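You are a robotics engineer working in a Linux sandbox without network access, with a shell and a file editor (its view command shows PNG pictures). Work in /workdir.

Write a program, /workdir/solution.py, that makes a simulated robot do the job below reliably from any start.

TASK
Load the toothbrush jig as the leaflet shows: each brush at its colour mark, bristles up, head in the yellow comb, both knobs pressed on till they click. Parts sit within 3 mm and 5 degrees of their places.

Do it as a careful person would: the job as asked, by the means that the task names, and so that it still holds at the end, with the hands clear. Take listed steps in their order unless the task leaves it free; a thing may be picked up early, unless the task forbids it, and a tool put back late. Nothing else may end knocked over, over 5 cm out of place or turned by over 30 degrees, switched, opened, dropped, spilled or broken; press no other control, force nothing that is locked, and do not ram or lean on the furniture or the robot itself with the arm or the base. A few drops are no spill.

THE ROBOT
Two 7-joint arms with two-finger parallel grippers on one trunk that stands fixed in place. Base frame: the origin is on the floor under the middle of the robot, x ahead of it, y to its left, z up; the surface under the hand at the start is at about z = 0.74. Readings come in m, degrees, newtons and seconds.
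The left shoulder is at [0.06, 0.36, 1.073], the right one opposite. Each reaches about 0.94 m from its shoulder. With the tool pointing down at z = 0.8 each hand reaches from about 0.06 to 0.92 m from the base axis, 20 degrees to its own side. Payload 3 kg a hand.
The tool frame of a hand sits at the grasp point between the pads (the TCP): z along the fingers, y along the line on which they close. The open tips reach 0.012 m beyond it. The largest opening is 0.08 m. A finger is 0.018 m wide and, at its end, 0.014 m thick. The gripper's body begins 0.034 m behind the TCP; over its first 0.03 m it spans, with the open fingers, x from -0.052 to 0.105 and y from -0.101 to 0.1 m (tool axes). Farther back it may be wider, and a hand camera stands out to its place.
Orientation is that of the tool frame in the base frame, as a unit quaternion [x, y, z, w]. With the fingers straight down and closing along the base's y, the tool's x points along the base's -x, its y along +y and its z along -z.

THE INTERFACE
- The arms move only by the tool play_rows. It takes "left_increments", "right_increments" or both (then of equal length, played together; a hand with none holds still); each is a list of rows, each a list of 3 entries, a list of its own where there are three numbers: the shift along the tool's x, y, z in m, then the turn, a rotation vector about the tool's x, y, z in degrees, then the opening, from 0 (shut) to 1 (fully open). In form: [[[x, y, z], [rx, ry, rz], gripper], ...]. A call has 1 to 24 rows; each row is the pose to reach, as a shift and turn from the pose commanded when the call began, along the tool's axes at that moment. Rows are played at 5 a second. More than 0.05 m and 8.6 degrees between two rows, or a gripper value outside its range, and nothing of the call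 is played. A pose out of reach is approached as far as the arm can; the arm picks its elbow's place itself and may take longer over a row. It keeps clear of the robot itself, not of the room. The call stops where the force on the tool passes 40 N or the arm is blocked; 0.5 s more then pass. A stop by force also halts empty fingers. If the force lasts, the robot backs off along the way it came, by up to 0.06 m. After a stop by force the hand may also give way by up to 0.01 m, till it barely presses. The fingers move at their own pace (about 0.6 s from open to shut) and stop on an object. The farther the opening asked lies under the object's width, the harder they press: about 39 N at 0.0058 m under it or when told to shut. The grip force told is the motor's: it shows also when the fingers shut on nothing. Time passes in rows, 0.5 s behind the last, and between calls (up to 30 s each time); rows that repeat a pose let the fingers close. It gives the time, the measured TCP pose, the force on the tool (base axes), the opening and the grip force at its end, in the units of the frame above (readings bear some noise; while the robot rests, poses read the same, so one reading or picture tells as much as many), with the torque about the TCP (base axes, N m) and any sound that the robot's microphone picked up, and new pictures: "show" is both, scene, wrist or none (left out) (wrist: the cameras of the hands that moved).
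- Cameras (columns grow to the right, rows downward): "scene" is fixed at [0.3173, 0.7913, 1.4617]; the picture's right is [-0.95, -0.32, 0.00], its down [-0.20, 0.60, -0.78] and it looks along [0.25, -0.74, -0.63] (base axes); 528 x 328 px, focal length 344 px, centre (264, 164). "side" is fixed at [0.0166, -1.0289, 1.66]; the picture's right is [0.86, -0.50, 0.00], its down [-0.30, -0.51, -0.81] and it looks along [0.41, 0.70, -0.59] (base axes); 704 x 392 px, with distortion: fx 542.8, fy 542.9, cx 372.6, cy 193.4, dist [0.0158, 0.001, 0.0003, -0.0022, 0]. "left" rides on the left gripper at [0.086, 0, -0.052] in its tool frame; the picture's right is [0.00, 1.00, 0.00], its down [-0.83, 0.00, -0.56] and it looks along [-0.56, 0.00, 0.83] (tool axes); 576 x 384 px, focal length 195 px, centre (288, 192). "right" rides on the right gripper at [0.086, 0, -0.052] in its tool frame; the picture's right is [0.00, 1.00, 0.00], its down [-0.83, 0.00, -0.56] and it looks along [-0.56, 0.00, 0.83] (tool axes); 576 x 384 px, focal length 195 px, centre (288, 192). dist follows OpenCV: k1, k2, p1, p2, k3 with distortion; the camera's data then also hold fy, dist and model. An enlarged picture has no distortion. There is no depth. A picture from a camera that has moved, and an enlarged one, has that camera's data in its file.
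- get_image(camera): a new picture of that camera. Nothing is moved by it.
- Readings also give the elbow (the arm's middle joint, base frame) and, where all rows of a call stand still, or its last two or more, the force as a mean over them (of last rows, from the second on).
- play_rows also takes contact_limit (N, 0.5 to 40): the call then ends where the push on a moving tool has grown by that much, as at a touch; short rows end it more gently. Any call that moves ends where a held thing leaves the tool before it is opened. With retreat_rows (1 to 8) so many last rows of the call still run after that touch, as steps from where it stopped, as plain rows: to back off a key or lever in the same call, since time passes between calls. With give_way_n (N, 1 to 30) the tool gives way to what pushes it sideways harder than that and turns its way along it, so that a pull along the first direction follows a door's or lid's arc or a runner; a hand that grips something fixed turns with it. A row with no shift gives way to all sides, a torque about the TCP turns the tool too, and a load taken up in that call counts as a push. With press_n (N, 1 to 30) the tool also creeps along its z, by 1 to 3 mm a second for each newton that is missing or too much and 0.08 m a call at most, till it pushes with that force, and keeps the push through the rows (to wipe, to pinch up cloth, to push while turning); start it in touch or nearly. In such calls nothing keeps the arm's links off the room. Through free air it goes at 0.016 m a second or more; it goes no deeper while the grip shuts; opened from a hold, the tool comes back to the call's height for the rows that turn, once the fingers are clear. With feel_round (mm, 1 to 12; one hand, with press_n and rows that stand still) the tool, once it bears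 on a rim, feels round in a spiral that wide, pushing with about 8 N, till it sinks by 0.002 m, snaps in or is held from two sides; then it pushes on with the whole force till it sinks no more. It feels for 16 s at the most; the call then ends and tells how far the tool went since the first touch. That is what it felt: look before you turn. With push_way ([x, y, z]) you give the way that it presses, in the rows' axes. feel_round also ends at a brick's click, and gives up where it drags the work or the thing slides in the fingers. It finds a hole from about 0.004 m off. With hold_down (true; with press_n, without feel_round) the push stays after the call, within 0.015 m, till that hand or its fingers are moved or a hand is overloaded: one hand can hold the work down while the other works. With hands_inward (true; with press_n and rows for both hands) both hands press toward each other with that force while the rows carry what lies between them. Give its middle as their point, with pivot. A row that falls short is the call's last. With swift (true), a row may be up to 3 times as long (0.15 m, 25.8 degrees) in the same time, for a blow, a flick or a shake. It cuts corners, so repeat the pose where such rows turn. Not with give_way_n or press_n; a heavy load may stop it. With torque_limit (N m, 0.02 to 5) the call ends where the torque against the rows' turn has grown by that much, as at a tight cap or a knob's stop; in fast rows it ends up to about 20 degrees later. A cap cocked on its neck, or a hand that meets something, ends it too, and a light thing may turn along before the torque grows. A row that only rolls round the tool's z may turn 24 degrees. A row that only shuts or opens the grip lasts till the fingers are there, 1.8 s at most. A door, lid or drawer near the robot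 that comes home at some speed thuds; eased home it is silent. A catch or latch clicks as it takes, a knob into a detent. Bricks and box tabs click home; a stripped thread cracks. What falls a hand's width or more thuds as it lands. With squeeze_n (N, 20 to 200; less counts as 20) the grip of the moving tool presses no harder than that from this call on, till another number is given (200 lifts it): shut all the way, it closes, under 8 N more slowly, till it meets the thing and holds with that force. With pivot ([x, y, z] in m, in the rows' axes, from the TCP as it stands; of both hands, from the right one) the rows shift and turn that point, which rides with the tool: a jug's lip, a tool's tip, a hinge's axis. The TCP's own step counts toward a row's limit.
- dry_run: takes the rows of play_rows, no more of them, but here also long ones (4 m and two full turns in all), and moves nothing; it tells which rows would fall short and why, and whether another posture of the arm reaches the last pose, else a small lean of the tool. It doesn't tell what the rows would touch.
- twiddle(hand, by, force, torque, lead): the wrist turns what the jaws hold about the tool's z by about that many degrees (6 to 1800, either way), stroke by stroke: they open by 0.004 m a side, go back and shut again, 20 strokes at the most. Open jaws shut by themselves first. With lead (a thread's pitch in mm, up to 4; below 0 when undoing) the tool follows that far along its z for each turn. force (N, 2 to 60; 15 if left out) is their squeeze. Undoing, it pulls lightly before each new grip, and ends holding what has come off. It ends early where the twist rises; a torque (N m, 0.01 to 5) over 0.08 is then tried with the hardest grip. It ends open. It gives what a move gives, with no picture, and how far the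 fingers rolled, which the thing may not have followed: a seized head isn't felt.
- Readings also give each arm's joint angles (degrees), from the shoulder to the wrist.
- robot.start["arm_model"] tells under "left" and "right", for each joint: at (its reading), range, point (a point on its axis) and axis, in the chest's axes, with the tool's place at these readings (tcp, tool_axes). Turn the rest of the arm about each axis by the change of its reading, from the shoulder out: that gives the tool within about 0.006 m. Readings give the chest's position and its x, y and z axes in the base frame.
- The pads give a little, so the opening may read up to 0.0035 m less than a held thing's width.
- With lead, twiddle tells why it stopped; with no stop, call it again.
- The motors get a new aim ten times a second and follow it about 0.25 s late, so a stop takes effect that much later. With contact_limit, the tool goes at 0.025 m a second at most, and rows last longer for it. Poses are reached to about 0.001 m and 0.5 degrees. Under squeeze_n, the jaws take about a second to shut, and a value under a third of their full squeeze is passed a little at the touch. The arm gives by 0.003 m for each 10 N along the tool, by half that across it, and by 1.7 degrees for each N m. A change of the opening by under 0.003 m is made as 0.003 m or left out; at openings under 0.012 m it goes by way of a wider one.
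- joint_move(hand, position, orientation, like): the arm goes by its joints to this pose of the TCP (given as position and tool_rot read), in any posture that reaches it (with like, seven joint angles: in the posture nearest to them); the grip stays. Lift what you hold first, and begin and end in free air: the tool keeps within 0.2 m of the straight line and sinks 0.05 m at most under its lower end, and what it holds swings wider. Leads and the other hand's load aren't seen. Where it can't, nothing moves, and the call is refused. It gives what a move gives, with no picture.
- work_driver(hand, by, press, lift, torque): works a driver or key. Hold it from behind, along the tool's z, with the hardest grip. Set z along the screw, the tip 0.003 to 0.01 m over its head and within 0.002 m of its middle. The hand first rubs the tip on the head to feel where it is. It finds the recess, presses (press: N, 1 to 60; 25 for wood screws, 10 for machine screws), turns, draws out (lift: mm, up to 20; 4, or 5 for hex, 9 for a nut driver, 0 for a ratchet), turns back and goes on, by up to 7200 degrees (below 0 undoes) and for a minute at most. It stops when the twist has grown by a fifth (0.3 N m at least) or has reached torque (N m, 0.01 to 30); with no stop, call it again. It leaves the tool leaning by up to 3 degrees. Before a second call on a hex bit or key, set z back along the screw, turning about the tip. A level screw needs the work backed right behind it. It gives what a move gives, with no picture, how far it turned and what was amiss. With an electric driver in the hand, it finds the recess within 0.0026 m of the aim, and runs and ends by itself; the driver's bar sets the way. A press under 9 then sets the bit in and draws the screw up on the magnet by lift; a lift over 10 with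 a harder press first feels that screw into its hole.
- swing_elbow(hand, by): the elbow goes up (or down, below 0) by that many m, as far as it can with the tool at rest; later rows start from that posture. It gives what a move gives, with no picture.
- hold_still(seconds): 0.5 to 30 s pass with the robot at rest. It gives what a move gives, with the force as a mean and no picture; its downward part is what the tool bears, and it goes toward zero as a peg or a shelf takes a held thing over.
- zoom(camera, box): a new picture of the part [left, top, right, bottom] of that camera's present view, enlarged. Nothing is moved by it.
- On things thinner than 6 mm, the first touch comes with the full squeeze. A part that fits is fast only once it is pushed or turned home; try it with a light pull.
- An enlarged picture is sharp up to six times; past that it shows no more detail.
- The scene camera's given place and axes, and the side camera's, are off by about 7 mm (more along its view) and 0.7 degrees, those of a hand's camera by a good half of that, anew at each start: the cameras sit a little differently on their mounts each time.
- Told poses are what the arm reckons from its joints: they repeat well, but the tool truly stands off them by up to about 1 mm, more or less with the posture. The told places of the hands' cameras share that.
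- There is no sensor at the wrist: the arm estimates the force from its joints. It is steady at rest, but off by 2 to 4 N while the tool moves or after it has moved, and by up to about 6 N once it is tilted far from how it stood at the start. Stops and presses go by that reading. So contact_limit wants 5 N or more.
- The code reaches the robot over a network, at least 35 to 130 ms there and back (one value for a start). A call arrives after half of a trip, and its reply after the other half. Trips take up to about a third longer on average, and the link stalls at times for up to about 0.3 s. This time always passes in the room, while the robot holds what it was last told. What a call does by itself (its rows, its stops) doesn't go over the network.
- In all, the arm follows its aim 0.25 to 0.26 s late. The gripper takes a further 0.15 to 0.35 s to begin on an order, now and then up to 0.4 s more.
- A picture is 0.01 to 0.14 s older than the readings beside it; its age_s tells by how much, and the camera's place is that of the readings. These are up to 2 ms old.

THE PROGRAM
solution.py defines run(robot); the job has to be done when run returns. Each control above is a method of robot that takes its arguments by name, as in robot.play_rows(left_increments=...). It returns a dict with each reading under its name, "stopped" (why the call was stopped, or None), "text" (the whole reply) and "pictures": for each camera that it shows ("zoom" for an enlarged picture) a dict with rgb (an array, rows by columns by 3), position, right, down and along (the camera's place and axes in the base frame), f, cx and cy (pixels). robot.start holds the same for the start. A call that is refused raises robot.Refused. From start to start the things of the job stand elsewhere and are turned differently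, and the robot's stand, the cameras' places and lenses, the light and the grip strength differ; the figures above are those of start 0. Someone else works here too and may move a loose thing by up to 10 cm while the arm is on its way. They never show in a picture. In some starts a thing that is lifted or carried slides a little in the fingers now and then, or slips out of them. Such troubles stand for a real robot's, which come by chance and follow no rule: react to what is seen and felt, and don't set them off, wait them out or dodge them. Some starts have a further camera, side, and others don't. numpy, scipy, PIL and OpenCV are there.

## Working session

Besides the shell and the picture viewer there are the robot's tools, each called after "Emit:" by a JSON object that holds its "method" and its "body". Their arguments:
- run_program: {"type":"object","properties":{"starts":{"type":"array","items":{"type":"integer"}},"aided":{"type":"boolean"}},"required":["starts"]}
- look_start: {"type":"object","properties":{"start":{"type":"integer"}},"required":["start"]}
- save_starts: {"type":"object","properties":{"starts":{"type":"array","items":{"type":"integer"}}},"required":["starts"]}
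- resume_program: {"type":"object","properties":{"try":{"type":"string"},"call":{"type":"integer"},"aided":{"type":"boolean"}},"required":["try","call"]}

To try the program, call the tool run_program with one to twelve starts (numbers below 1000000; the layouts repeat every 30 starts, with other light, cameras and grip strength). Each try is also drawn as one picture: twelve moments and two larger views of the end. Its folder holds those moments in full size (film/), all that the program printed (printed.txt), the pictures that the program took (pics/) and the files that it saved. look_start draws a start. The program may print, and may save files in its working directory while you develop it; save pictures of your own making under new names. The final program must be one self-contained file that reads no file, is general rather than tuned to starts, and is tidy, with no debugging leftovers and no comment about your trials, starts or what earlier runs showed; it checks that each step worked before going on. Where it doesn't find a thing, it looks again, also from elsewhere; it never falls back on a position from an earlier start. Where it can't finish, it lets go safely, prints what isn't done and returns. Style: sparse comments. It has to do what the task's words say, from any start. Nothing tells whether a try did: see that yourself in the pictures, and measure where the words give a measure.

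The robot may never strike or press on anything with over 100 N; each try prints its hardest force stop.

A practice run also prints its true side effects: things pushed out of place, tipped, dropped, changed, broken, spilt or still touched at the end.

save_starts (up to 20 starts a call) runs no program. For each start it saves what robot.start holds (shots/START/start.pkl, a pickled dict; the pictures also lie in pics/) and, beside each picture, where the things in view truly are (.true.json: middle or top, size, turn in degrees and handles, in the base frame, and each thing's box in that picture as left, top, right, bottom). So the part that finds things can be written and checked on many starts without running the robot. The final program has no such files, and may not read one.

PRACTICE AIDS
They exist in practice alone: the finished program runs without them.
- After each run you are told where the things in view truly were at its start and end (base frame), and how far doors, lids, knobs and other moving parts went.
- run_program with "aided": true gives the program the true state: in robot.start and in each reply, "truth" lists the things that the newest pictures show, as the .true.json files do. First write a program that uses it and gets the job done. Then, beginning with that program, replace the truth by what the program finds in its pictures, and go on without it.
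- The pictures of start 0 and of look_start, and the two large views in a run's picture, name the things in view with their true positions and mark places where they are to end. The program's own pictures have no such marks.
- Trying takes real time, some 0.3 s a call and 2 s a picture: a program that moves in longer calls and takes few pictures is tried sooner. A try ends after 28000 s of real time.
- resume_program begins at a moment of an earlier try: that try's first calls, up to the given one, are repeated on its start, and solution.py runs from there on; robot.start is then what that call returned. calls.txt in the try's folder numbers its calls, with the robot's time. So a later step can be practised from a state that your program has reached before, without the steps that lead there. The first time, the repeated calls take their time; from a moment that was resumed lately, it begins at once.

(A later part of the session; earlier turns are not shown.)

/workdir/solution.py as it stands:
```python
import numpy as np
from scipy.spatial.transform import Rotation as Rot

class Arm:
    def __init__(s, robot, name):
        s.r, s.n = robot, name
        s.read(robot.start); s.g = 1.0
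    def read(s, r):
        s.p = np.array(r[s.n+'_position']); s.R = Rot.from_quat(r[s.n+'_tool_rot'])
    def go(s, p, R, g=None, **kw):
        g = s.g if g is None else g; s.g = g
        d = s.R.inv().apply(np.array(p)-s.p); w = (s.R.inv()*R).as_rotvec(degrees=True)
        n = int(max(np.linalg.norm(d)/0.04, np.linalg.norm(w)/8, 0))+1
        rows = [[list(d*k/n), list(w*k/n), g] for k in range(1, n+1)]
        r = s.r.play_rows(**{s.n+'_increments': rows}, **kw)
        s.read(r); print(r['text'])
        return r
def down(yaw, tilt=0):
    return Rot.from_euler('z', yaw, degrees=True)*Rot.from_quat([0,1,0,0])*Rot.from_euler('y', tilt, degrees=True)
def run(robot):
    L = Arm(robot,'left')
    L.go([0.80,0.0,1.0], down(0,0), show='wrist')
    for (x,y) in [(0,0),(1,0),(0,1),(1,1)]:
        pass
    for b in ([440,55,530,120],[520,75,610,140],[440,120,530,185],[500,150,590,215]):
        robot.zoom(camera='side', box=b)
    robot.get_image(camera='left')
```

View /workdir/pics/m0.png

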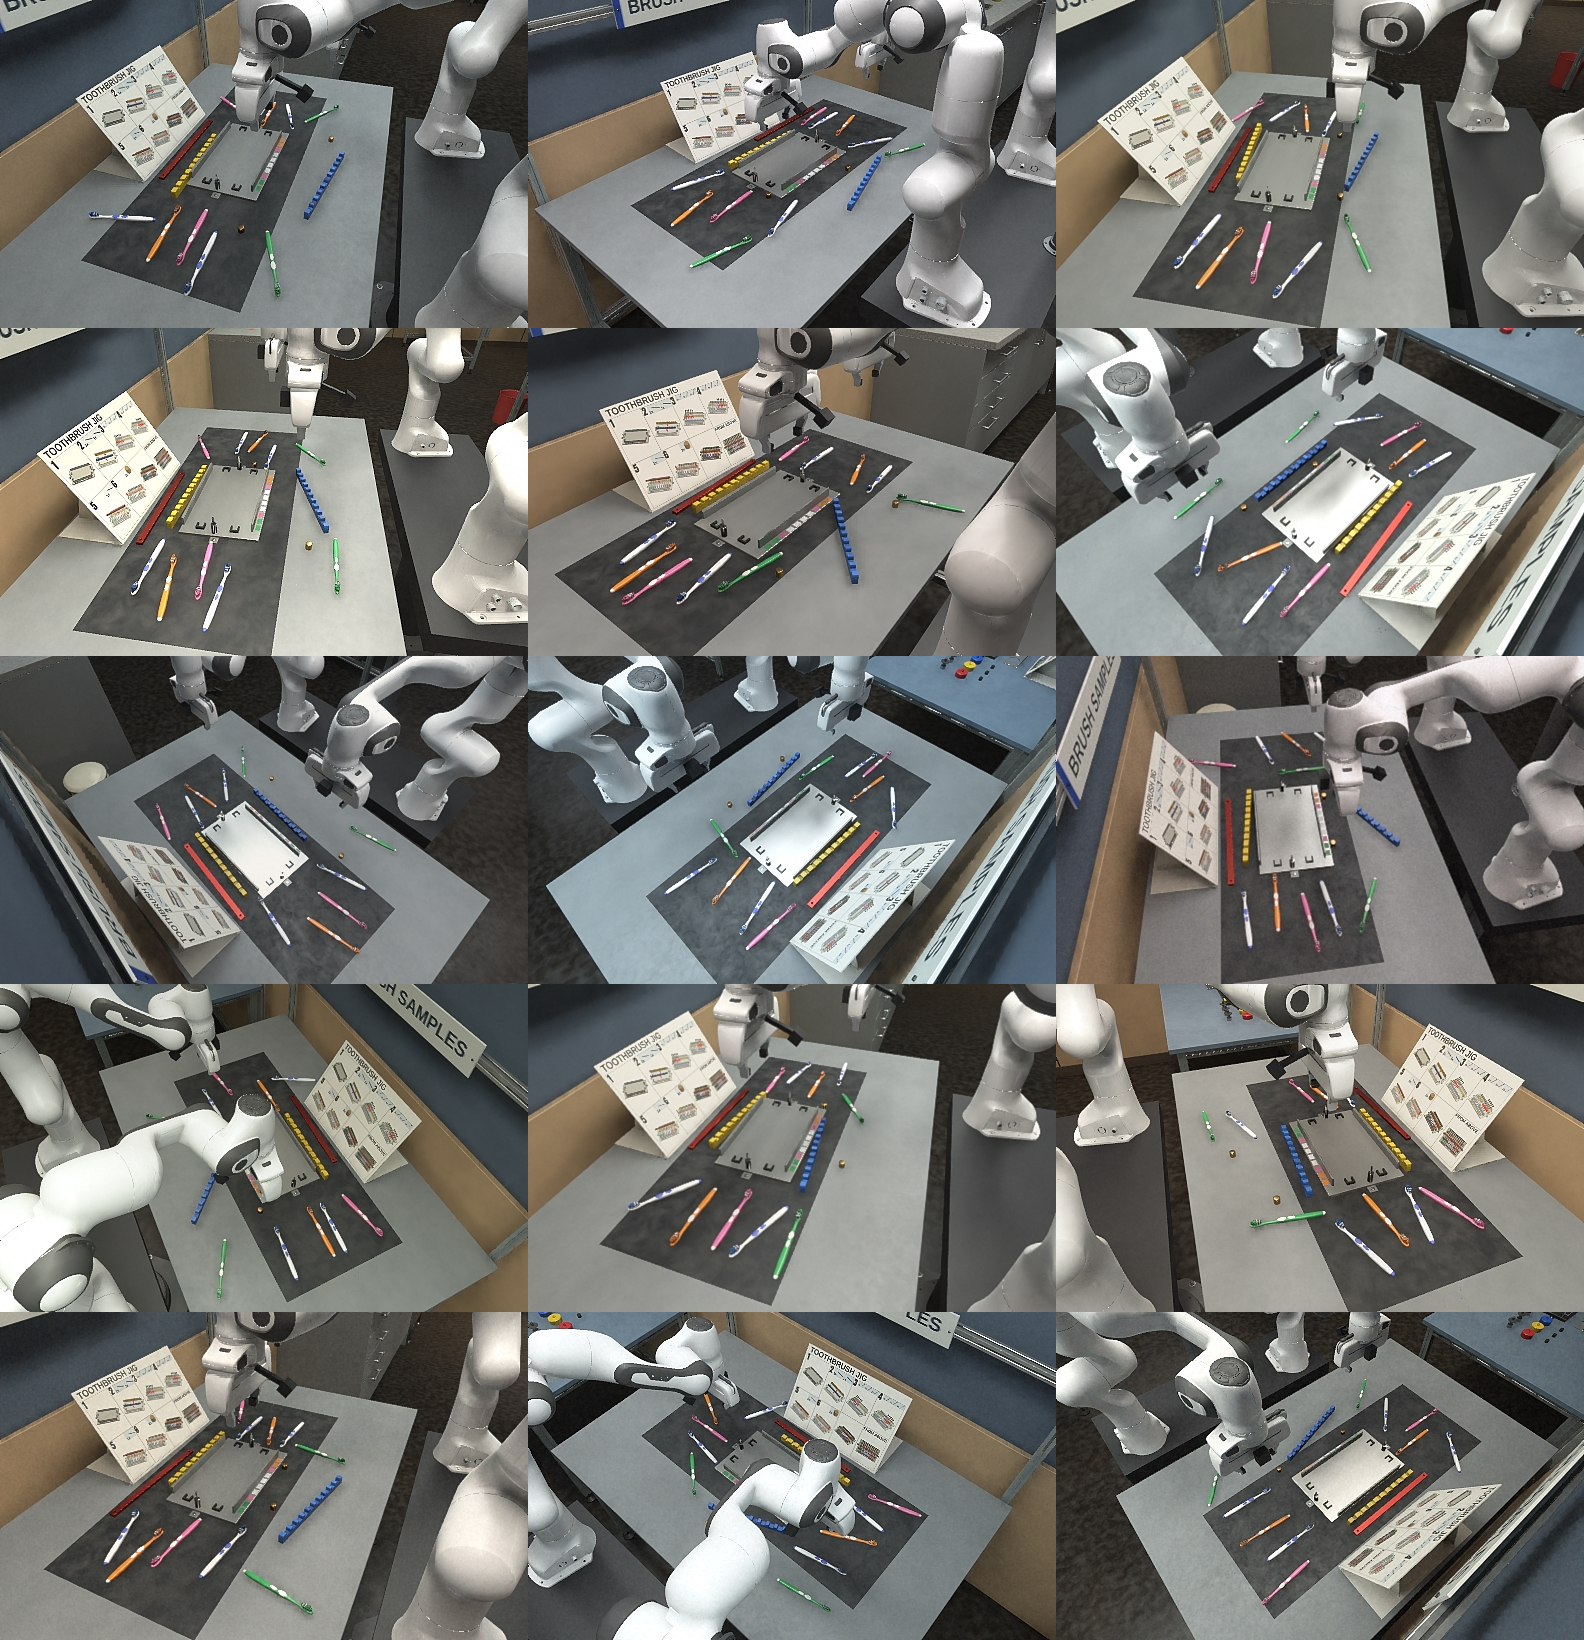

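```bash
cd /workdir; ls runs/005_start0/pics; python3 - <<'EOF'
from PIL import Image
import glob
fs=sorted(glob.glob('runs/005_start0/pics/*zoom.png'))
W=Image.new('RGB',(704*2,392*2))
for k,f in enumerate(fs): W.paste(Image.open(f),((k%2)*704,(k//2)*392))
W.save('pics/leaf.png')
EOF
```

```text
000_left.json
000_left.png
000_right.json
000_right.png
000_scene.json
000_scene.png
000_side.json
000_side.png
001_left.json
001_left.png
002_zoom.json
002_zoom.png
003_zoom.json
003_zoom.png
004_zoom.json
004_zoom.png
005_zoom.json
005_zoom.png
006_left.json
006_left.png
```

View /workdir/pics/leaf.png

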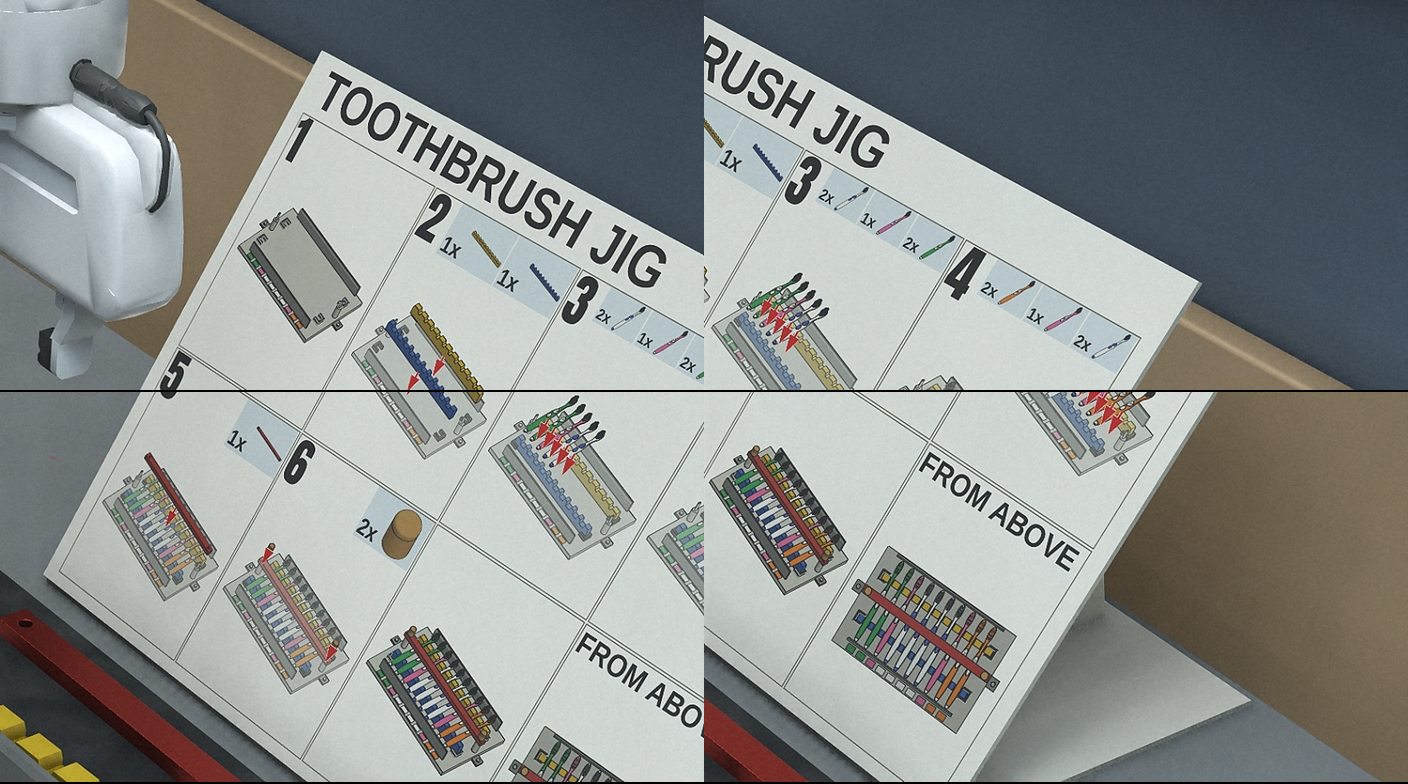

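View /workdir/runs/005_start0/pics/001_left.png

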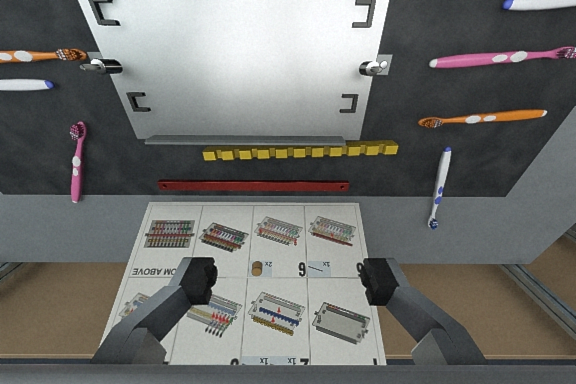

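```bash
cd /workdir; cat > stats.py <<'EOF'
import json,glob,pickle,numpy as np
def things(i):
    out={}
    for f in glob.glob(f'shots/{i}/pics/*.true.json'):
        for t in json.load(open(f))['things']:
            out[(t['name'],tuple(t['centre']))]=t
    return list(out.values())
if __name__=='__main__':
  for i in range(30):
    T=things(i)
    d=pickle.load(open(f'shots/{i}/start.pkl','rb'))
    s=f"{i} z{T[0]['foot_top_z'][0]} n{len(T)} "
    for t in sorted(T,key=lambda t:t['name']):
        if 'brush' in t['name'] and 'jig' not in t['name']: continue
        s+=f"{t['name'][:4]}({t['centre'][0]:.2f},{t['centre'][1]:.2f},{t['yaw']:.0f}) "
    B=np.array([t['centre'] for t in T if t['name']=='sample toothbrush'])
    s+=f"B x{B[:,0].min():.2f}-{B[:,0].max():.2f} |y|{abs(B[:,1]).min():.2f}-{abs(B[:,1]).max():.2f} tilt {set(t['tilt'] for t in T)} ch {d['chest position'][2]}"
    print(s)
EOF
python3 stats.py; python3 - <<'EOF'
import pickle
for i in range(30):
    d=pickle.load(open(f'/workdir/shots/{i}/start.pkl','rb'))
    print(i,d['left_position'],d['right_position'],[(k,round(p['f'])) for k,p in d['pictures'].items()], d['arm_model']['left']['point'][0])
EOF
```

```text
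0 z0.74 n15 hand(0.39,-0.01,-99) keep(0.88,-0.05,-90) neck(0.80,0.03,92) push(0.56,0.24,42) push(0.41,-0.24,-73) B x0.46-0.89 |y|0.30-0.41 tilt {0} ch 1.073
1 z0.74 n15 hand(0.41,0.09,104) keep(0.88,-0.06,-90) neck(0.81,0.16,-94) push(0.60,0.34,-117) push(0.50,0.06,142) B x0.41-0.84 |y|0.15-0.61 tilt {0} ch 1.0729
2 z0.74 n15 hand(0.44,-0.02,76) keep(0.87,0.03,-90) neck(0.82,-0.00,96) push(0.49,0.17,-42) push(0.53,-0.15,138) B x0.43-0.92 |y|0.23-0.42 tilt {0} ch 1.0728
3 z0.74 n15 hand(0.43,0.07,109) keep(0.88,0.16,-89) neck(0.81,0.10,-92) push(0.43,0.28,134) push(0.64,-0.11,114) B x0.36-0.86 |y|0.18-0.47 tilt {0} ch 1.0731
4 z0.74 n15 hand(0.45,0.14,-48) keep(0.89,0.15,-86) neck(0.84,0.13,-89) push(0.49,0.34,47) push(0.41,-0.08,117) B x0.34-0.84 |y|0.14-0.52 tilt {0} ch 1.0731
5 z0.74 n15 hand(0.52,-0.05,-90) keep(0.88,-0.07,-85) neck(0.80,-0.01,-88) push(0.55,0.01,144) push(0.51,-0.25,-49) B x0.38-0.83 |y|0.11-0.40 tilt {0} ch 1.0729
6 z0.74 n15 hand(0.51,0.01,87) keep(0.87,0.06,-93) neck(0.82,0.03,-93) push(0.47,0.30,119) push(0.40,-0.15,-69) B x0.32-0.87 |y|0.23-0.47 tilt {0} ch 1.0729
7 z0.74 n15 hand(0.45,0.06,97) keep(0.88,-0.05,-90) neck(0.81,-0.05,-92) push(0.39,0.15,-79) push(0.41,-0.15,89) B x0.50-0.86 |y|0.21-0.41 tilt {0} ch 1.0728
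8 z0.74 n15 hand(0.43,0.04,121) keep(0.88,0.08,-89) neck(0.81,0.03,85) push(0.55,0.15,-61) push(0.55,-0.07,83) B x0.48-0.94 |y|0.22-0.41 tilt {0} ch 1.0729
9 z0.74 n15 hand(0.44,0.02,47) keep(0.88,0.08,-92) neck(0.81,0.02,-91) push(0.51,0.26,-173) push(0.55,-0.15,-142) B x0.35-0.94 |y|0.27-0.46 tilt {0} ch 1.0729
10 z0.74 n15 hand(0.54,-0.01,-84) keep(0.88,-0.08,-93) neck(0.81,-0.09,-97) push(0.45,0.01,96) push(0.58,-0.25,-50) B x0.48-0.85 |y|0.27-0.50 tilt {0} ch 1.0731
11 z0.74 n15 hand(0.53,-0.01,-94) keep(0.88,0.14,94) neck(0.81,-0.00,-90) push(0.36,0.08,129) push(0.43,-0.15,-174) B x0.31-0.84 |y|0.22-0.37 tilt {0} ch 1.073
12 z0.74 n15 hand(0.40,0.08,78) keep(0.87,0.17,-93) neck(0.81,0.02,-90) push(0.50,0.13,-67) push(0.55,-0.06,59) B x0.38-0.84 |y|0.18-0.42 tilt {0} ch 1.073
13 z0.74 n15 hand(0.50,-0.02,-69) keep(0.87,0.04,-91) neck(0.82,-0.02,-90) push(0.40,0.08,2) push(0.40,-0.10,55) B x0.42-0.88 |y|0.27-0.45 tilt {0} ch 1.0729
14 z0.74 n15 hand(0.45,0.16,-74) keep(0.86,0.18,-90) neck(0.83,0.17,90) push(0.52,0.26,101) push(0.51,-0.04,89) B x0.40-0.87 |y|0.18-0.55 tilt {0} ch 1.073
15 z0.74 n15 hand(0.44,0.04,133) keep(0.87,0.05,-89) neck(0.80,-0.06,-88) push(0.42,0.22,62) push(0.47,-0.21,127) B x0.41-0.92 |y|0.22-0.42 tilt {0} ch 1.073
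16 z0.74 n15 hand(0.43,-0.00,134) keep(0.88,-0.05,-90) neck(0.82,-0.02,-93) push(0.59,0.15,55) push(0.46,-0.21,106) B x0.37-0.83 |y|0.24-0.49 tilt {0} ch 1.073
17 z0.74 n15 hand(0.50,-0.01,79) keep(0.87,0.05,-91) neck(0.82,0.01,-89) push(0.45,0.17,153) push(0.40,-0.13,-119) B x0.41-0.86 |y|0.27-0.40 tilt {0} ch 1.0729
18 z0.74 n15 hand(0.44,-0.01,-78) keep(0.80,-0.08,-90) neck(0.88,-0.01,-87) push(0.55,0.08,28) push(0.64,-0.25,-2) B x0.38-0.89 |y|0.24-0.38 tilt {0} ch 1.073
19 z0.74 n15 hand(0.47,0.01,-70) keep(0.87,-0.07,-89) neck(0.82,-0.02,-92) push(0.54,0.23,138) push(0.57,-0.25,160) B x0.33-0.89 |y|0.26-0.47 tilt {0} ch 1.0729
20 z0.74 n15 hand(0.47,-0.09,-116) keep(0.87,-0.03,-92) neck(0.81,-0.03,-86) push(0.45,0.14,-103) push(0.39,-0.26,-11) B x0.47-0.84 |y|0.25-0.42 tilt {0} ch 1.0728
21 z0.74 n15 hand(0.44,0.14,85) keep(0.89,0.09,-90) neck(0.83,0.20,-86) push(0.51,0.26,163) push(0.51,-0.06,168) B x0.42-0.81 |y|0.10-0.50 tilt {0} ch 1.073
22 z0.74 n15 hand(0.49,-0.03,-100) keep(0.88,0.08,-87) neck(0.82,0.00,-84) push(0.53,0.36,-64) push(0.55,-0.09,-163) B x0.47-0.90 |y|0.24-0.39 tilt {0} ch 1.073
23 z0.74 n15 hand(0.40,0.01,99) keep(0.88,-0.17,93) neck(0.83,0.01,-91) push(0.51,0.10,148) push(0.54,-0.26,-175) B x0.39-0.89 |y|0.23-0.40 tilt {0} ch 1.073
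24 z0.74 n15 hand(0.53,0.06,-92) keep(0.88,0.05,-90) neck(0.81,0.02,-92) push(0.49,0.23,115) push(0.40,-0.04,112) B x0.35-0.94 |y|0.27-0.43 tilt {0} ch 1.0729
25 z0.74 n15 hand(0.42,-0.00,39) keep(0.90,0.10,-89) neck(0.80,0.04,-90) push(0.48,0.19,141) push(0.56,-0.14,93) B x0.38-0.84 |y|0.23-0.42 tilt {0} ch 1.073
26 z0.74 n15 hand(0.50,-0.00,-99) keep(0.87,0.03,-89) neck(0.82,0.09,-91) push(0.42,0.19,148) push(0.43,0.01,-2) B x0.42-0.88 |y|0.23-0.49 tilt {0} ch 1.073
27 z0.74 n15 hand(0.52,-0.08,-97) keep(0.88,-0.12,-90) neck(0.83,-0.05,88) push(0.35,0.07,94) push(0.45,-0.23,-157) B x0.35-0.82 |y|0.25-0.37 tilt {0} ch 1.0728
28 z0.74 n15 hand(0.41,0.09,14) keep(0.88,0.10,-91) neck(0.82,0.12,-90) push(0.47,0.22,70) push(0.48,-0.10,-157) B x0.47-0.94 |y|0.24-0.45 tilt {0} ch 1.0729
29 z0.74 n15 hand(0.44,0.02,-44) keep(0.88,0.05,-90) neck(0.82,0.07,-95) push(0.54,0.27,-53) push(0.39,-0.19,-140) B x0.34-0.85 |y|0.23-0.44 tilt {0} ch 1.0731
0 [0.5321, 0.154, 1.0547] [0.4441, -0.3067, 1.042] [('scene', 344), ('right', 195), ('left', 195), ('side', 543)] [0.06, 0.36, 0.0]
1 [0.591, 0.3183, 1.0086] [0.564, -0.1685, 1.0167] [('scene', 451), ('right', 195), ('left', 195), ('side', 400)] [0.06, 0.36, 0.0]
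2 [0.4749, 0.2163, 1.0523] [0.4522, -0.2456, 1.0924] [('scene', 350), ('right', 195), ('left', 195), ('side', 543)] [0.06, 0.36, 0.0]
3 [0.4691, 0.2133, 1.0639] [0.5868, -0.1803, 1.0573] [('scene', 356), ('right', 195), ('left', 195), ('side', 543)] [0.06, 0.36, 0.0]
4 [0.5041, 0.3014, 1.0728] [0.5695, -0.1378, 1.0657] [('scene', 451), ('right', 195), ('left', 195), ('side', 392)] [0.06, 0.36, 0.0]
5 [0.5941, 0.1139, 1.0248] [0.5196, -0.3699, 1.0112] [('scene', 344), ('right', 195), ('left', 195), ('side', 533)] [0.06, 0.36, 0.0]
6 [0.4967, 0.2081, 1.0425] [0.5889, -0.3277, 1.0546] [('scene', 306), ('right', 195), ('left', 195), ('side', 543)] [0.06, 0.36, 0.0]
7 [0.6196, 0.196, 1.0251] [0.4725, -0.2618, 1.0462] [('scene', 306), ('right', 195), ('left', 195), ('side', 543)] [0.06, 0.36, 0.0]
8 [0.5637, 0.2586, 1.0681] [0.5644, -0.2548, 1.0174] [('scene', 451), ('right', 195), ('left', 195), ('side', 543)] [0.06, 0.36, 0.0]
9 [0.5545, 0.2809, 1.0468] [0.5049, -0.2089, 1.0743] [('scene', 418), ('right', 195), ('left', 195), ('side', 504)] [0.06, 0.36, 0.0]
10 [0.6382, 0.1306, 1.0848] [0.4918, -0.2498, 1.0547] [('scene', 356), ('right', 195), ('left', 195), ('side', 543)] [0.06, 0.36, 0.0]
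11 [0.5908, 0.2665, 1.077] [0.5369, -0.1949, 1.0715] [('scene', 374), ('right', 195), ('left', 195), ('side', 543)] [0.06, 0.36, 0.0]
12 [0.5199, 0.2469, 1.1029] [0.663, -0.2106, 1.0617] [('scene', 392), ('right', 195), ('left', 195), ('side', 424)] [0.06, 0.36, 0.0]
13 [0.6501, 0.2566, 1.0223] [0.5095, -0.2694, 1.0735] [('scene', 451), ('right', 195), ('left', 195), ('side', 543)] [0.06, 0.36, 0.0]
14 [0.499, 0.3279, 1.0301] [0.629, -0.1573, 1.0599] [('scene', 309), ('right', 195), ('left', 195), ('side', 543)] [0.06, 0.36, 0.0]
15 [0.5309, 0.2848, 1.0916] [0.5819, -0.2661, 1.0677] [('scene', 451), ('right', 195), ('left', 195), ('side', 432)] [0.06, 0.36, 0.0]
16 [0.6468, 0.1772, 1.0916] [0.4895, -0.2841, 1.0101] [('scene', 322), ('right', 195), ('left', 195), ('side', 543)] [0.06, 0.36, 0.0]
17 [0.6306, 0.1885, 1.0459] [0.5592, -0.2663, 1.0864] [('scene', 359), ('right', 195), ('left', 195), ('side', 543)] [0.06, 0.36, 0.0]
18 [0.5874, 0.1259, 1.0639] [0.4621, -0.2362, 1.0363] [('scene', 405), ('right', 195), ('left', 195), ('side', 543)] [0.06, 0.36, 0.0]
19 [0.5079, 0.1023, 1.0051] [0.4335, -0.3021, 1.0239] [('scene', 317), ('right', 195), ('left', 195), ('side', 543)] [0.06, 0.36, 0.0]
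20 [0.6452, 0.2387, 1.0436] [0.4885, -0.2565, 1.0762] [('scene', 421), ('right', 195), ('left', 195), ('side', 543)] [0.06, 0.36, 0.0]
21 [0.4187, 0.3037, 1.087] [0.6701, -0.1989, 1.0854] [('scene', 360), ('right', 195), ('left', 195), ('side', 543)] [0.06, 0.36, 0.0]
22 [0.5511, 0.2001, 1.0948] [0.494, -0.2679, 1.0916] [('scene', 435), ('right', 195), ('left', 195), ('side', 495)] [0.06, 0.36, 0.0]
23 [0.6037, 0.2285, 1.1065] [0.5746, -0.2879, 1.1089] [('scene', 388), ('right', 195), ('left', 195), ('side', 427)] [0.06, 0.36, 0.0]
24 [0.464, 0.2283, 1.0877] [0.5349, -0.2495, 1.0458] [('scene', 451), ('right', 195), ('left', 195), ('side', 374)] [0.06, 0.36, 0.0]
25 [0.5235, 0.1908, 1.0245] [0.4818, -0.2024, 1.057] [('scene', 329), ('right', 195), ('left', 195), ('side', 382)] [0.06, 0.36, 0.0]
26 [0.5905, 0.2595, 1.0934] [0.5207, -0.2194, 1.0433] [('scene', 397), ('right', 195), ('left', 195), ('side', 543)] [0.06, 0.36, 0.0]
27 [0.6098, 0.1347, 1.0206] [0.527, -0.3569, 1.0188] [('scene', 451), ('right', 195), ('left', 195), ('side', 527)] [0.06, 0.36, 0.0]
28 [0.6182, 0.24, 1.0904] [0.5738, -0.1977, 1.0654] [('scene', 389), ('right', 195), ('left', 195), ('side', 543)] [0.06, 0.36, 0.0]
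29 [0.4742, 0.1989, 1.0609] [0.4722, -0.265, 1.1038] [('scene', 362), ('right', 195), ('left', 195), ('side', 466)] [0.06, 0.36, 0.0]
```

```bash
mkdir -p /workdir/dev; cd /workdir; cat > dev/base0.py <<'EOF'
import numpy as np, pickle, time
from scipy.spatial.transform import Rotation as Rot
LOG=[]
class Arm:
    def __init__(s, robot, name):
        s.r, s.n = robot, name
        s.read(robot.start); s.g = 1.0
    def read(s, r):
        s.p = np.array(r[s.n+'_position']); s.R = Rot.from_quat(r[s.n+'_tool_rot']); s.last=r
    def go(s, p, R, g=None, **kw):
        g = s.g if g is None else g; s.g = g
        d = s.R.inv().apply(np.array(p)-s.p); w = (s.R.inv()*R).as_rotvec(degrees=True)
        n = int(max(np.linalg.norm(d)/0.04, np.linalg.norm(w)/8, 0))+1
        rows = [[list(d*k/n), list(w*k/n), g] for k in range(1, n+1)]
        r = s.r.play_rows(**{s.n+'_increments': rows}, **kw)
        s.read(r); print(s.n, r['time_s'], np.round(p,4), s.p, round((s.R.inv()*R).magnitude()*57.3,2), r[s.n+'_joint angles'], r[s.n+'_force'], r[s.n+'_finger_gap'], r['stopped'], [l for l in r['text'].split('\n') if 'reach' in l or 'sound' in l])
        return r
    def shot(s, tag):
        r=s.r.get_image(camera=s.n); s.pic=r['pictures'][s.n]
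        LOG.append(dict(tag=tag, arm=s.n, p=s.p, q=s.R.as_quat(), gap=s.last[s.n+'_finger_gap'], pic=s.pic)); return s.pic
    def zoom(s, tag, P, k=5):
        c=s.pic; d=np.array(P)-c['position']; u=c['cx']+c['f']*(d@c['right'])/(d@c['along']); v=c['cy']+c['f']*(d@c['down'])/(d@c['along'])
        w,h=288/k,192/k
        u=np.clip(u,w,576-w); v=np.clip(v,h,384-h)
        r=s.r.zoom(camera=s.n, box=[int(round(x)) for x in (u-w,v-h,u+w,v+h)])
        LOG.append(dict(tag=tag, arm=s.n, p=s.p, q=s.R.as_quat(), gap=s.last[s.n+'_finger_gap'], pic=r['pictures']['zoom']))
def down(yaw, tilt=0, roll=0):
    return Rot.from_euler('z', yaw, degrees=True)*Rot.from_quat([0,1,0,0])*Rot.from_euler('y', tilt, degrees=True)*Rot.from_euler('x', roll, degrees=True)
def save():
    pickle.dump(LOG,open('log.pkl','wb'))
EOF
cat dev/base0.py > solution.py; cat >> solution.py <<'EOF'
def run(robot):
    t0=time.time()
    L = Arm(robot,'left'); R=Arm(robot,'right')
    R.go([0.40,-0.45,1.04], down(0))
    J=np.array([0.66,0.02,0.745])
    for i,(p,y,t) in enumerate([([0.60,0.02,0.95],0,0),([0.66,0.02,0.92],0,15),([0.62,0.10,0.90],-60,0),([0.62,-0.08,0.90],60,0),([0.60,0.0,0.90],90,0),([0.60,0.05,0.90],-90,0)]):
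        L.go(p,down(y,t)); L.shot(f'jig{i}')
        for nm,P in [('lp',[0.66,0.19,0.76]),('rp',[0.66,-0.15,0.76]),('ml',[0.56,0.10,0.745]),('mr',[0.56,-0.06,0.745])]:
            L.zoom(f'jig{i}{nm}',P,3)
    print(time.time()-t0)
    L.go([0.62,0.15,0.85],down(-90)); L.shot('near0')
    L.zoom('near0lp',[0.66,0.19,0.77],4)
    L.go([0.60,0.19,0.84],down(0,-15)); L.shot('near1')
    L.zoom('near1lp',[0.66,0.19,0.77],4)
    L.zoom('near1knob',[0.565,0.241,0.75],6)
    L.go([0.45,0.10,0.84],down(0,0)); L.shot('comb0')
    L.zoom('comb0a',[0.405,0.11,0.75],3)
    L.go([0.34,0.10,0.84],down(0,-10)); L.shot('comb1')
    L.zoom('comb1a',[0.405,0.11,0.75],4)
    L.go([0.75,0.15,0.86],down(0,0)); L.shot('neck0')
    L.zoom('neck0a',[0.80,0.15,0.75],4)
    L.zoom('neck0b',[0.877,0.11,0.75],6)
    L.go([0.76,0.30,0.87],down(0,0)); L.shot('brush0')
    L.zoom('brush0a',[0.676,0.297,0.75],2)
    L.go([0.70,0.30,0.84],down(0,-20)); L.shot('brush1')
    L.zoom('brush1a',[0.752,0.312,0.75],2)
    print(time.time()-t0)
    print(L.last)
    save()
EOF
```

```text
(no output)
```

Emit:
{"method": "run_program", "body": {"starts": [0], "aided": true}}

```text
start 0: the program ran to its end; ended at 36 s after 60 calls; force stops 0; side effects: none; picture: runs/006_start0/film.png
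truly, at the start (base frame, m): handle comb middle [0.387, -0.007, 0.753], turned -99.0 degrees; neck comb middle [0.804, 0.033, 0.753], turned 92.0 degrees; sample toothbrush middle [0.458, 0.307, 0.749], turned 116.0 degrees; sample toothbrush middle [0.477, -0.406, 0.749], turned -124.0 degrees; sample toothbrush middle [0.676, 0.297, 0.749], turned 94.0 degrees; sample toothbrush middle [0.596, -0.355, 0.749], turned 112.0 degrees; sample toothbrush middle [0.89, 0.305, 0.749], turned 14.0 degrees; sample toothbrush middle [0.713, -0.412, 0.749], turned -89.0 degrees; sample toothbrush middle [0.619, 0.36, 0.749], turned 94.0 degrees; sample toothbrush middle [0.841, -0.359, 0.749], turned 147.0 degrees; sample toothbrush middle [0.679, -0.346, 0.749], turned 92.0 degrees; sample toothbrush middle [0.752, 0.312, 0.749], turned -85.0 degrees; keeper bar middle [0.877, -0.05, 0.745], turned -90.0 degrees; push knob middle [0.565, 0.241, 0.749], turned 42.0 degrees; push knob middle [0.414, -0.242, 0.749], turned -73.0 degrees
truly, at the end (base frame, m): handle comb middle [0.387, -0.007, 0.753], turned -99.0 degrees; neck comb middle [0.804, 0.033, 0.753], turned 92.0 degrees; sample toothbrush middle [0.458, 0.307, 0.749], turned 116.0 degrees; sample toothbrush middle [0.477, -0.406, 0.749], turned -124.0 degrees; sample toothbrush middle [0.676, 0.297, 0.749], turned 94.0 degrees; sample toothbrush middle [0.596, -0.355, 0.749], turned 112.0 degrees; sample toothbrush middle [0.89, 0.305, 0.749], turned 14.0 degrees; sample toothbrush middle [0.713, -0.412, 0.749], turned -89.0 degrees; sample toothbrush middle [0.619, 0.36, 0.749], turned 94.0 degrees; sample toothbrush middle [0.841, -0.359, 0.749], turned 147.0 degrees; sample toothbrush middle [0.679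, -0.346, 0.749], turned 92.0 degrees; sample toothbrush middle [0.752, 0.312, 0.749], turned -85.0 degrees; keeper bar middle [0.877, -0.05, 0.745], turned -90.0 degrees; push knob middle [0.565, 0.241, 0.749], turned 42.0 degrees; push knob middle [0.414, -0.242, 0.749], turned -73.0 degrees
5, -33.8, -8.2, 155.7, -5.4, 58.0, -10.5], 'right_elbow': [-0.049, -0.3589, 1.381], "left joints allow a turn about the tool's z of": [260.0, -160.0], 'chest position': [-0.0002, -0.0003, 1.073], 'chest axes': [[1.0, 0.0001, 0.0], [-0.0001, 1.0, 0.0001], [0.0, -0.0001, 1.0]], 'truth': [{'name': 'handle comb', 'centre': [0.387, -0.007, 0.753], 'size': [0.312, 0.014, 0.026], 'yaw': -99.0, 'tilt': 0, 'foot_top_z': [0.74, 0.766]}, {'name': 'neck comb', 'centre': [0.804, 0.033, 0.753], 'size': [0.312, 0.014, 0.026], 'yaw': 92.0, 'tilt': 0, 'foot_top_z': [0.74, 0.766]}, {'name': 'sample toothbrush', 'centre': [0.458, 0.307, 0.749], 'size': [0.186, 0.014, 0.018], 'yaw': 116.0, 'tilt': 0, 'foot_top_z': [0.74, 0.758]}, {'name': 'sample toothbrush', 'centre': [0.477, -0.406, 0.749], 'size': [0.186, 0.014, 0.018], 'yaw': -124.0, 'tilt': 0, 'foot_top_z': [0.74, 0.758]}, {'name': 'sample toothbrush', 'centre': [0.676, 0.297, 0.749], 'size': [0.186, 0.014, 0.018], 'yaw': 94.0, 'tilt': 0, 'foot_top_z': [0.74, 0.758]}, {'name': 'sample toothbrush', 'centre': [0.596, -0.355, 0.749], 'size': [0.186, 0.014, 0.018], 'yaw': 112.0, 'tilt': 0, 'foot_top_z': [0.74, 0.758]}, {'name': 'sample toothbrush', 'centre': [0.89, 0.305, 0.749], 'size': [0.186, 0.014, 0.018], 'yaw': 14.0, 'tilt': 0, 'foot_top_z': [0.74, 0.758]}, {'name': 'sample toothbrush', 'centre': [0.713, -0.412, 0.749], 'size': [0.186, 0.014, 0.018], 'yaw': -89.0, 'tilt': 0, 'foot_top_z': [0.74, 0.758]}, {'name': 'sample toothbrush', 'centre':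 [0.619, 0.36, 0.749], 'size': [0.186, 0.014, 0.018], 'yaw': 94.0, 'tilt': 0, 'foot_top_z': [0.74, 0.758]}, {'name': 'sample toothbrush', 'centre': [0.841, -0.359, 0.749], 'size': [0.186, 0.014, 0.018], 'yaw': 147.0, 'tilt': 0, 'foot_top_z': [0.74, 0.758]}, {'name': 'sample toothbrush', 'centre': [0.679, -0.346, 0.749], 'size': [0.186, 0.014, 0.018], 'yaw': 92.0, 'tilt': 0, 'foot_top_z': [0.74, 0.758]}, {'name': 'sample toothbrush', 'centre': [0.752, 0.312, 0.749], 'size': [0.186, 0.014, 0.018], 'yaw': -85.0, 'tilt': 0, 'foot_top_z': [0.74, 0.758]}, {'name': 'keeper bar', 'centre': [0.877, -0.05, 0.745], 'size': [0.356, 0.018, 0.01], 'yaw': -90.0, 'tilt': 0, 'foot_top_z': [0.74, 0.75]}, {'name': 'push knob', 'centre': [0.565, 0.241, 0.749], 'size': [0.018, 0.018, 0.018], 'yaw': 42.0, 'tilt': 0, 'foot_top_z': [0.74, 0.758]}, {'name': 'push knob', 'centre': [0.414, -0.242, 0.749], 'size': [0.018, 0.018, 0.018], 'yaw': -73.0, 'tilt': 0, 'foot_top_z': [0.74, 0.758]}], 'pictures': {}}
```

```bash
cd /workdir; ls runs; d=$(ls -d runs/* | tail -1); ls $d; head -20 $d/printed.txt | cut -c1-250
```

```text
003_start1
004_start0
005_start0
006_start0
calls.txt
film
film.png
log.pkl
pics
printed.txt
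solution.py
right 1.4 [ 0.4  -0.45  1.04] [ 0.3992 -0.4504  1.0393] 0.28 [-6.4, -33.9, -8.4, 155.8, -5.3, 57.9, -10.8] [-0.4, -0.4, 0.8] 0.08 None []
left 3.0 [0.6  0.02 0.95] [0.6004 0.0197 0.9497] 0.2 [24.9, 23.3, 8.1, 105.4, -4.1, 51.8, 35.0] [-1.7, 1.2, 0.0] 0.08 None []
left 4.8 [0.66 0.02 0.92] [0.6601 0.0199 0.9201] 0.37 [21.4, 42.8, 8.9, 75.9, 1.2, 74.9, 27.9] [-1.0, -0.1, -1.1] 0.08 None []
left 7.7 [0.62 0.1  0.9 ] [0.6191 0.0993 0.9006] 0.26 [9.5, 25.0, 16.3, 112.1, -9.8, 44.1, -28.8] [-0.1, -0.7, 1.2] 0.08 None []
left 12.2 [ 0.62 -0.08  0.9 ] [ 0.6218 -0.0789  0.8993] 0.87 [40.5, 39.8, -3.0, 85.9, 2.0, 54.4, 97.8] [1.2, 0.5, 0.1] 0.08 None []
left 14.2 [0.6 0.  0.9] [ 6.001e-01 -6.000e-04  9.001e-01] 0.67 [41.8, 29.0, -8.9, 104.7, 6.3, 46.2, 119.3] [0.2, -1.9, 1.0] 0.08 None []
left 20.1 [0.6  0.05 0.9 ] [0.6003 0.0506 0.9005] 0.36 [10.5, 26.5, 20.6, 110.5, -13.0, 45.5, -51.7] [0.5, -0.8, 0.9] 0.08 None []
20.738441467285156
left 22.0 [0.62 0.15 0.85] [0.6204 0.1493 0.8497] 0.2 [4.6, 28.1, 16.1, 116.4, -12.6, 37.3, -61.2] [-0.7, -0.5, -0.1] 0.08 None []
left 25.6 [0.6  0.19 0.84] [0.5995 0.1902 0.8397] 0.13 [29.1, 22.6, -11.1, 133.3, -4.0, 10.5, 23.4] [0.8, -1.1, 1.2] 0.08 None []
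left 27.8 [0.45 0.1  0.84] [0.4495 0.1005 0.8407] 0.23 [37.1, 12.3, -3.2, 143.7, 2.2, 24.0, 32.1] [-1.7, 0.0, -0.2] 0.08 None []
left 29.3 [0.34 0.1  0.84] [0.3397 0.0995 0.8397] 0.36 [51.1, 2.4, -12.4, 161.6, -36.5, 9.8, 74.2] [1.1, -0.5, 1.2] 0.08 None []
left 32.4 [0.75 0.15 0.86] [0.7502 0.1512 0.8578] 0.51 [20.3, 45.2, -4.5, 83.0, 4.2, 52.5, 14.8] [-1.7, 1.1, 0.3] 0.08 None []
left 34.3 [0.76 0.3  0.87] [0.761  0.3001 0.871 ] 0.32 [9.9, 40.5, -6.0, 89.5, 4.8, 50.1, 2.3] [0.1, 0.1, -0.4] 0.08 None []
left 35.8 [0.7  0.3  0.84] [0.6997 0.2994 0.8403] 0.38 [12.2, 31.0, -6.1, 120.7, 5.0, 8.4, 2.8] [2.1, 0.5, 1.0] 0.08 None []
34.40159630775452
{'stopped': None, 'text': "time_s: 35.8\nleft_position: [0.6997, 0.2994, 0.8403]\nleft_tool_rot: [-0.001, 0.984, -0.002, 0.176]\nleft_force: [2.1, 0.5, 1.0]\nleft_moment: [-0.06, 0.16, -0.01]\nleft_finger_gap: 0.08\nleft_grip_force: 0.0\nleft_joint a
```

```bash
cd /workdir; cat > dev/mont.py <<'EOF'
import pickle,sys,numpy as np,cv2
def mont(ims,out,cols=2,labels=None,scale=1):
    h=max(i.shape[0] for i in ims); w=max(i.shape[1] for i in ims)
    rows=(len(ims)+cols-1)//cols
    W=np.zeros((rows*h,cols*w,3),np.uint8)
    for k,im in enumerate(ims):
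        im=np.ascontiguousarray(im).copy()
        if im.ndim==2: im=np.dstack([im]*3)
        if labels: cv2.putText(im,str(labels[k]),(4,14),0,0.5,(255,255,0),1)
        W[(k//cols)*h:(k//cols)*h+im.shape[0],(k%cols)*w:(k%cols)*w+im.shape[1]]=im
    if scale!=1: W=cv2.resize(W,None,fx=scale,fy=scale,interpolation=cv2.INTER_AREA if scale<1 else cv2.INTER_CUBIC)
    cv2.imwrite(out,W[:,:,::-1])
if __name__=='__main__':
    L={l['tag']:l for l in pickle.load(open(sys.argv[1]+'/log.pkl','rb'))}
    tags=sys.argv[2:]
    mont([L[t]['pic']['rgb'] for t in tags],'pics/v.png',2,tags)
EOF
python3 dev/mont.py runs/006_start0 jig0 jig0lp near0lp near1lp near1knob comb1a neck0a neck0b
```

```text
(no output)
```

View /workdir/pics/v.png

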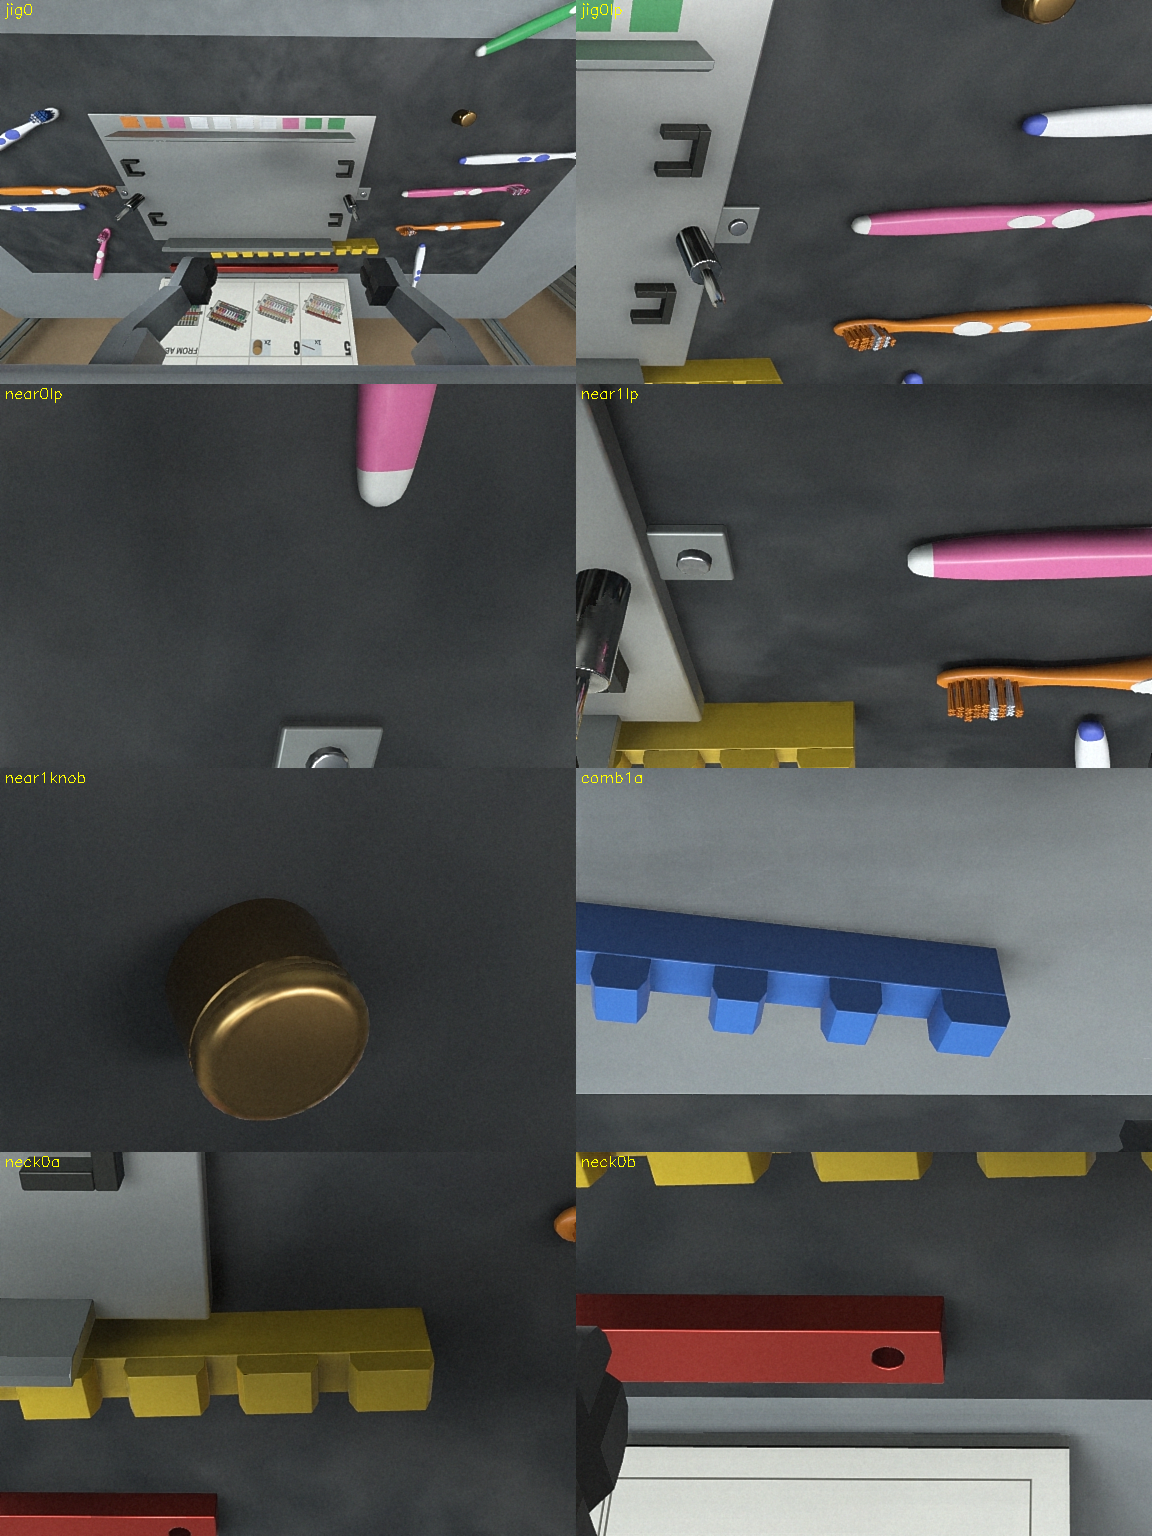

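```bash
cd /workdir; cat > dev/geo.py <<'EOF'
import pickle,sys,numpy as np,cv2
from scipy.spatial.transform import Rotation as Rot
sys.path.insert(0,'/workdir/dev')
from mont import mont
def load(run): return {l['tag']:l for l in pickle.load(open(run+'/log.pkl','rb'))}
def cam(l,cal=np.zeros(6)):
    c=l['pic']; R=np.column_stack([c['right'],c['down'],c['along']]); u,_,vt=np.linalg.svd(R); R=u@vt
    return c['position']+R@cal[:3], R@Rot.from_rotvec(cal[3:]).as_matrix()
def proj(l,P,cal=np.zeros(6)):
    p,R=cam(l,cal); d=(np.asarray(P)-p)@R; c=l['pic']
    return np.stack([c['cx']+c['f']*d[...,0]/d[...,2], c['cy']+c['f']*d[...,1]/d[...,2]],-1)
def ray(l,uv,cal=np.zeros(6)):
    p,R=cam(l,cal); c=l['pic']; uv=np.asarray(uv,float)
    d=np.stack([(uv[...,0]-c['cx'])/c['f'],(uv[...,1]-c['cy'])/c['f'],np.ones(uv.shape[:-1])],-1)@R.T
    return p,d
def onz(l,uv,z,cal=np.zeros(6)):
    p,d=ray(l,uv,cal); return p+d*((z-p[2])/d[...,2])[...,None]
def plane(l,o,a,b,ra,rb,res,cal=np.zeros(6),grid=0.01,off=0.5):
    A=np.arange(ra[0],ra[1],res); B=np.arange(rb[0],rb[1],res)
    P=np.array(o)+A[None,:,None]*np.array(a)+B[:,None,None]*np.array(b)
    uv=(proj(l,P,cal)-off).astype(np.float32)
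    im=cv2.remap(l['pic']['rgb'],uv[...,0],uv[...,1],cv2.INTER_CUBIC)
    if grid:
        ov=im.copy()
        for g in np.arange(np.ceil(ra[0]/grid)*grid,ra[1],grid):
            x=int(round((g-ra[0])/res)); cv2.line(ov,(x,0),(x,len(B)),(0,255,255),1); cv2.putText(im,f'{g*1000:.0f}',(x+1,len(B)-4),0,0.33,(255,255,0),1)
        for g in np.arange(np.ceil(rb[0]/grid)*grid,rb[1],grid):
            y=int(round((g-rb[0])/res)); cv2.line(ov,(0,y),(len(A),y),(0,255,255),1); cv2.putText(im,f'{g*1000:.0f}',(1,y-2),0,0.33,(255,255,0),1)
        im=cv2.addWeighted(im,0.8,ov,0.2,0)
    return im
EOF
python3 - <<'EOF'
import sys; sys.path.insert(0,'/workdir/dev')
from geo import *
L=load('runs/006_start0')
ims=[plane(L[t],[0,0,0.746],[0,1,0],[1,0,0],(-0.22,0.2),(0.53,0.83),0.0006,grid=0.02) for t in ['jig0','jig1','jig4','jig5']]
mont(ims,'pics/v.png',2)
EOF
```

```text
(no output)
```

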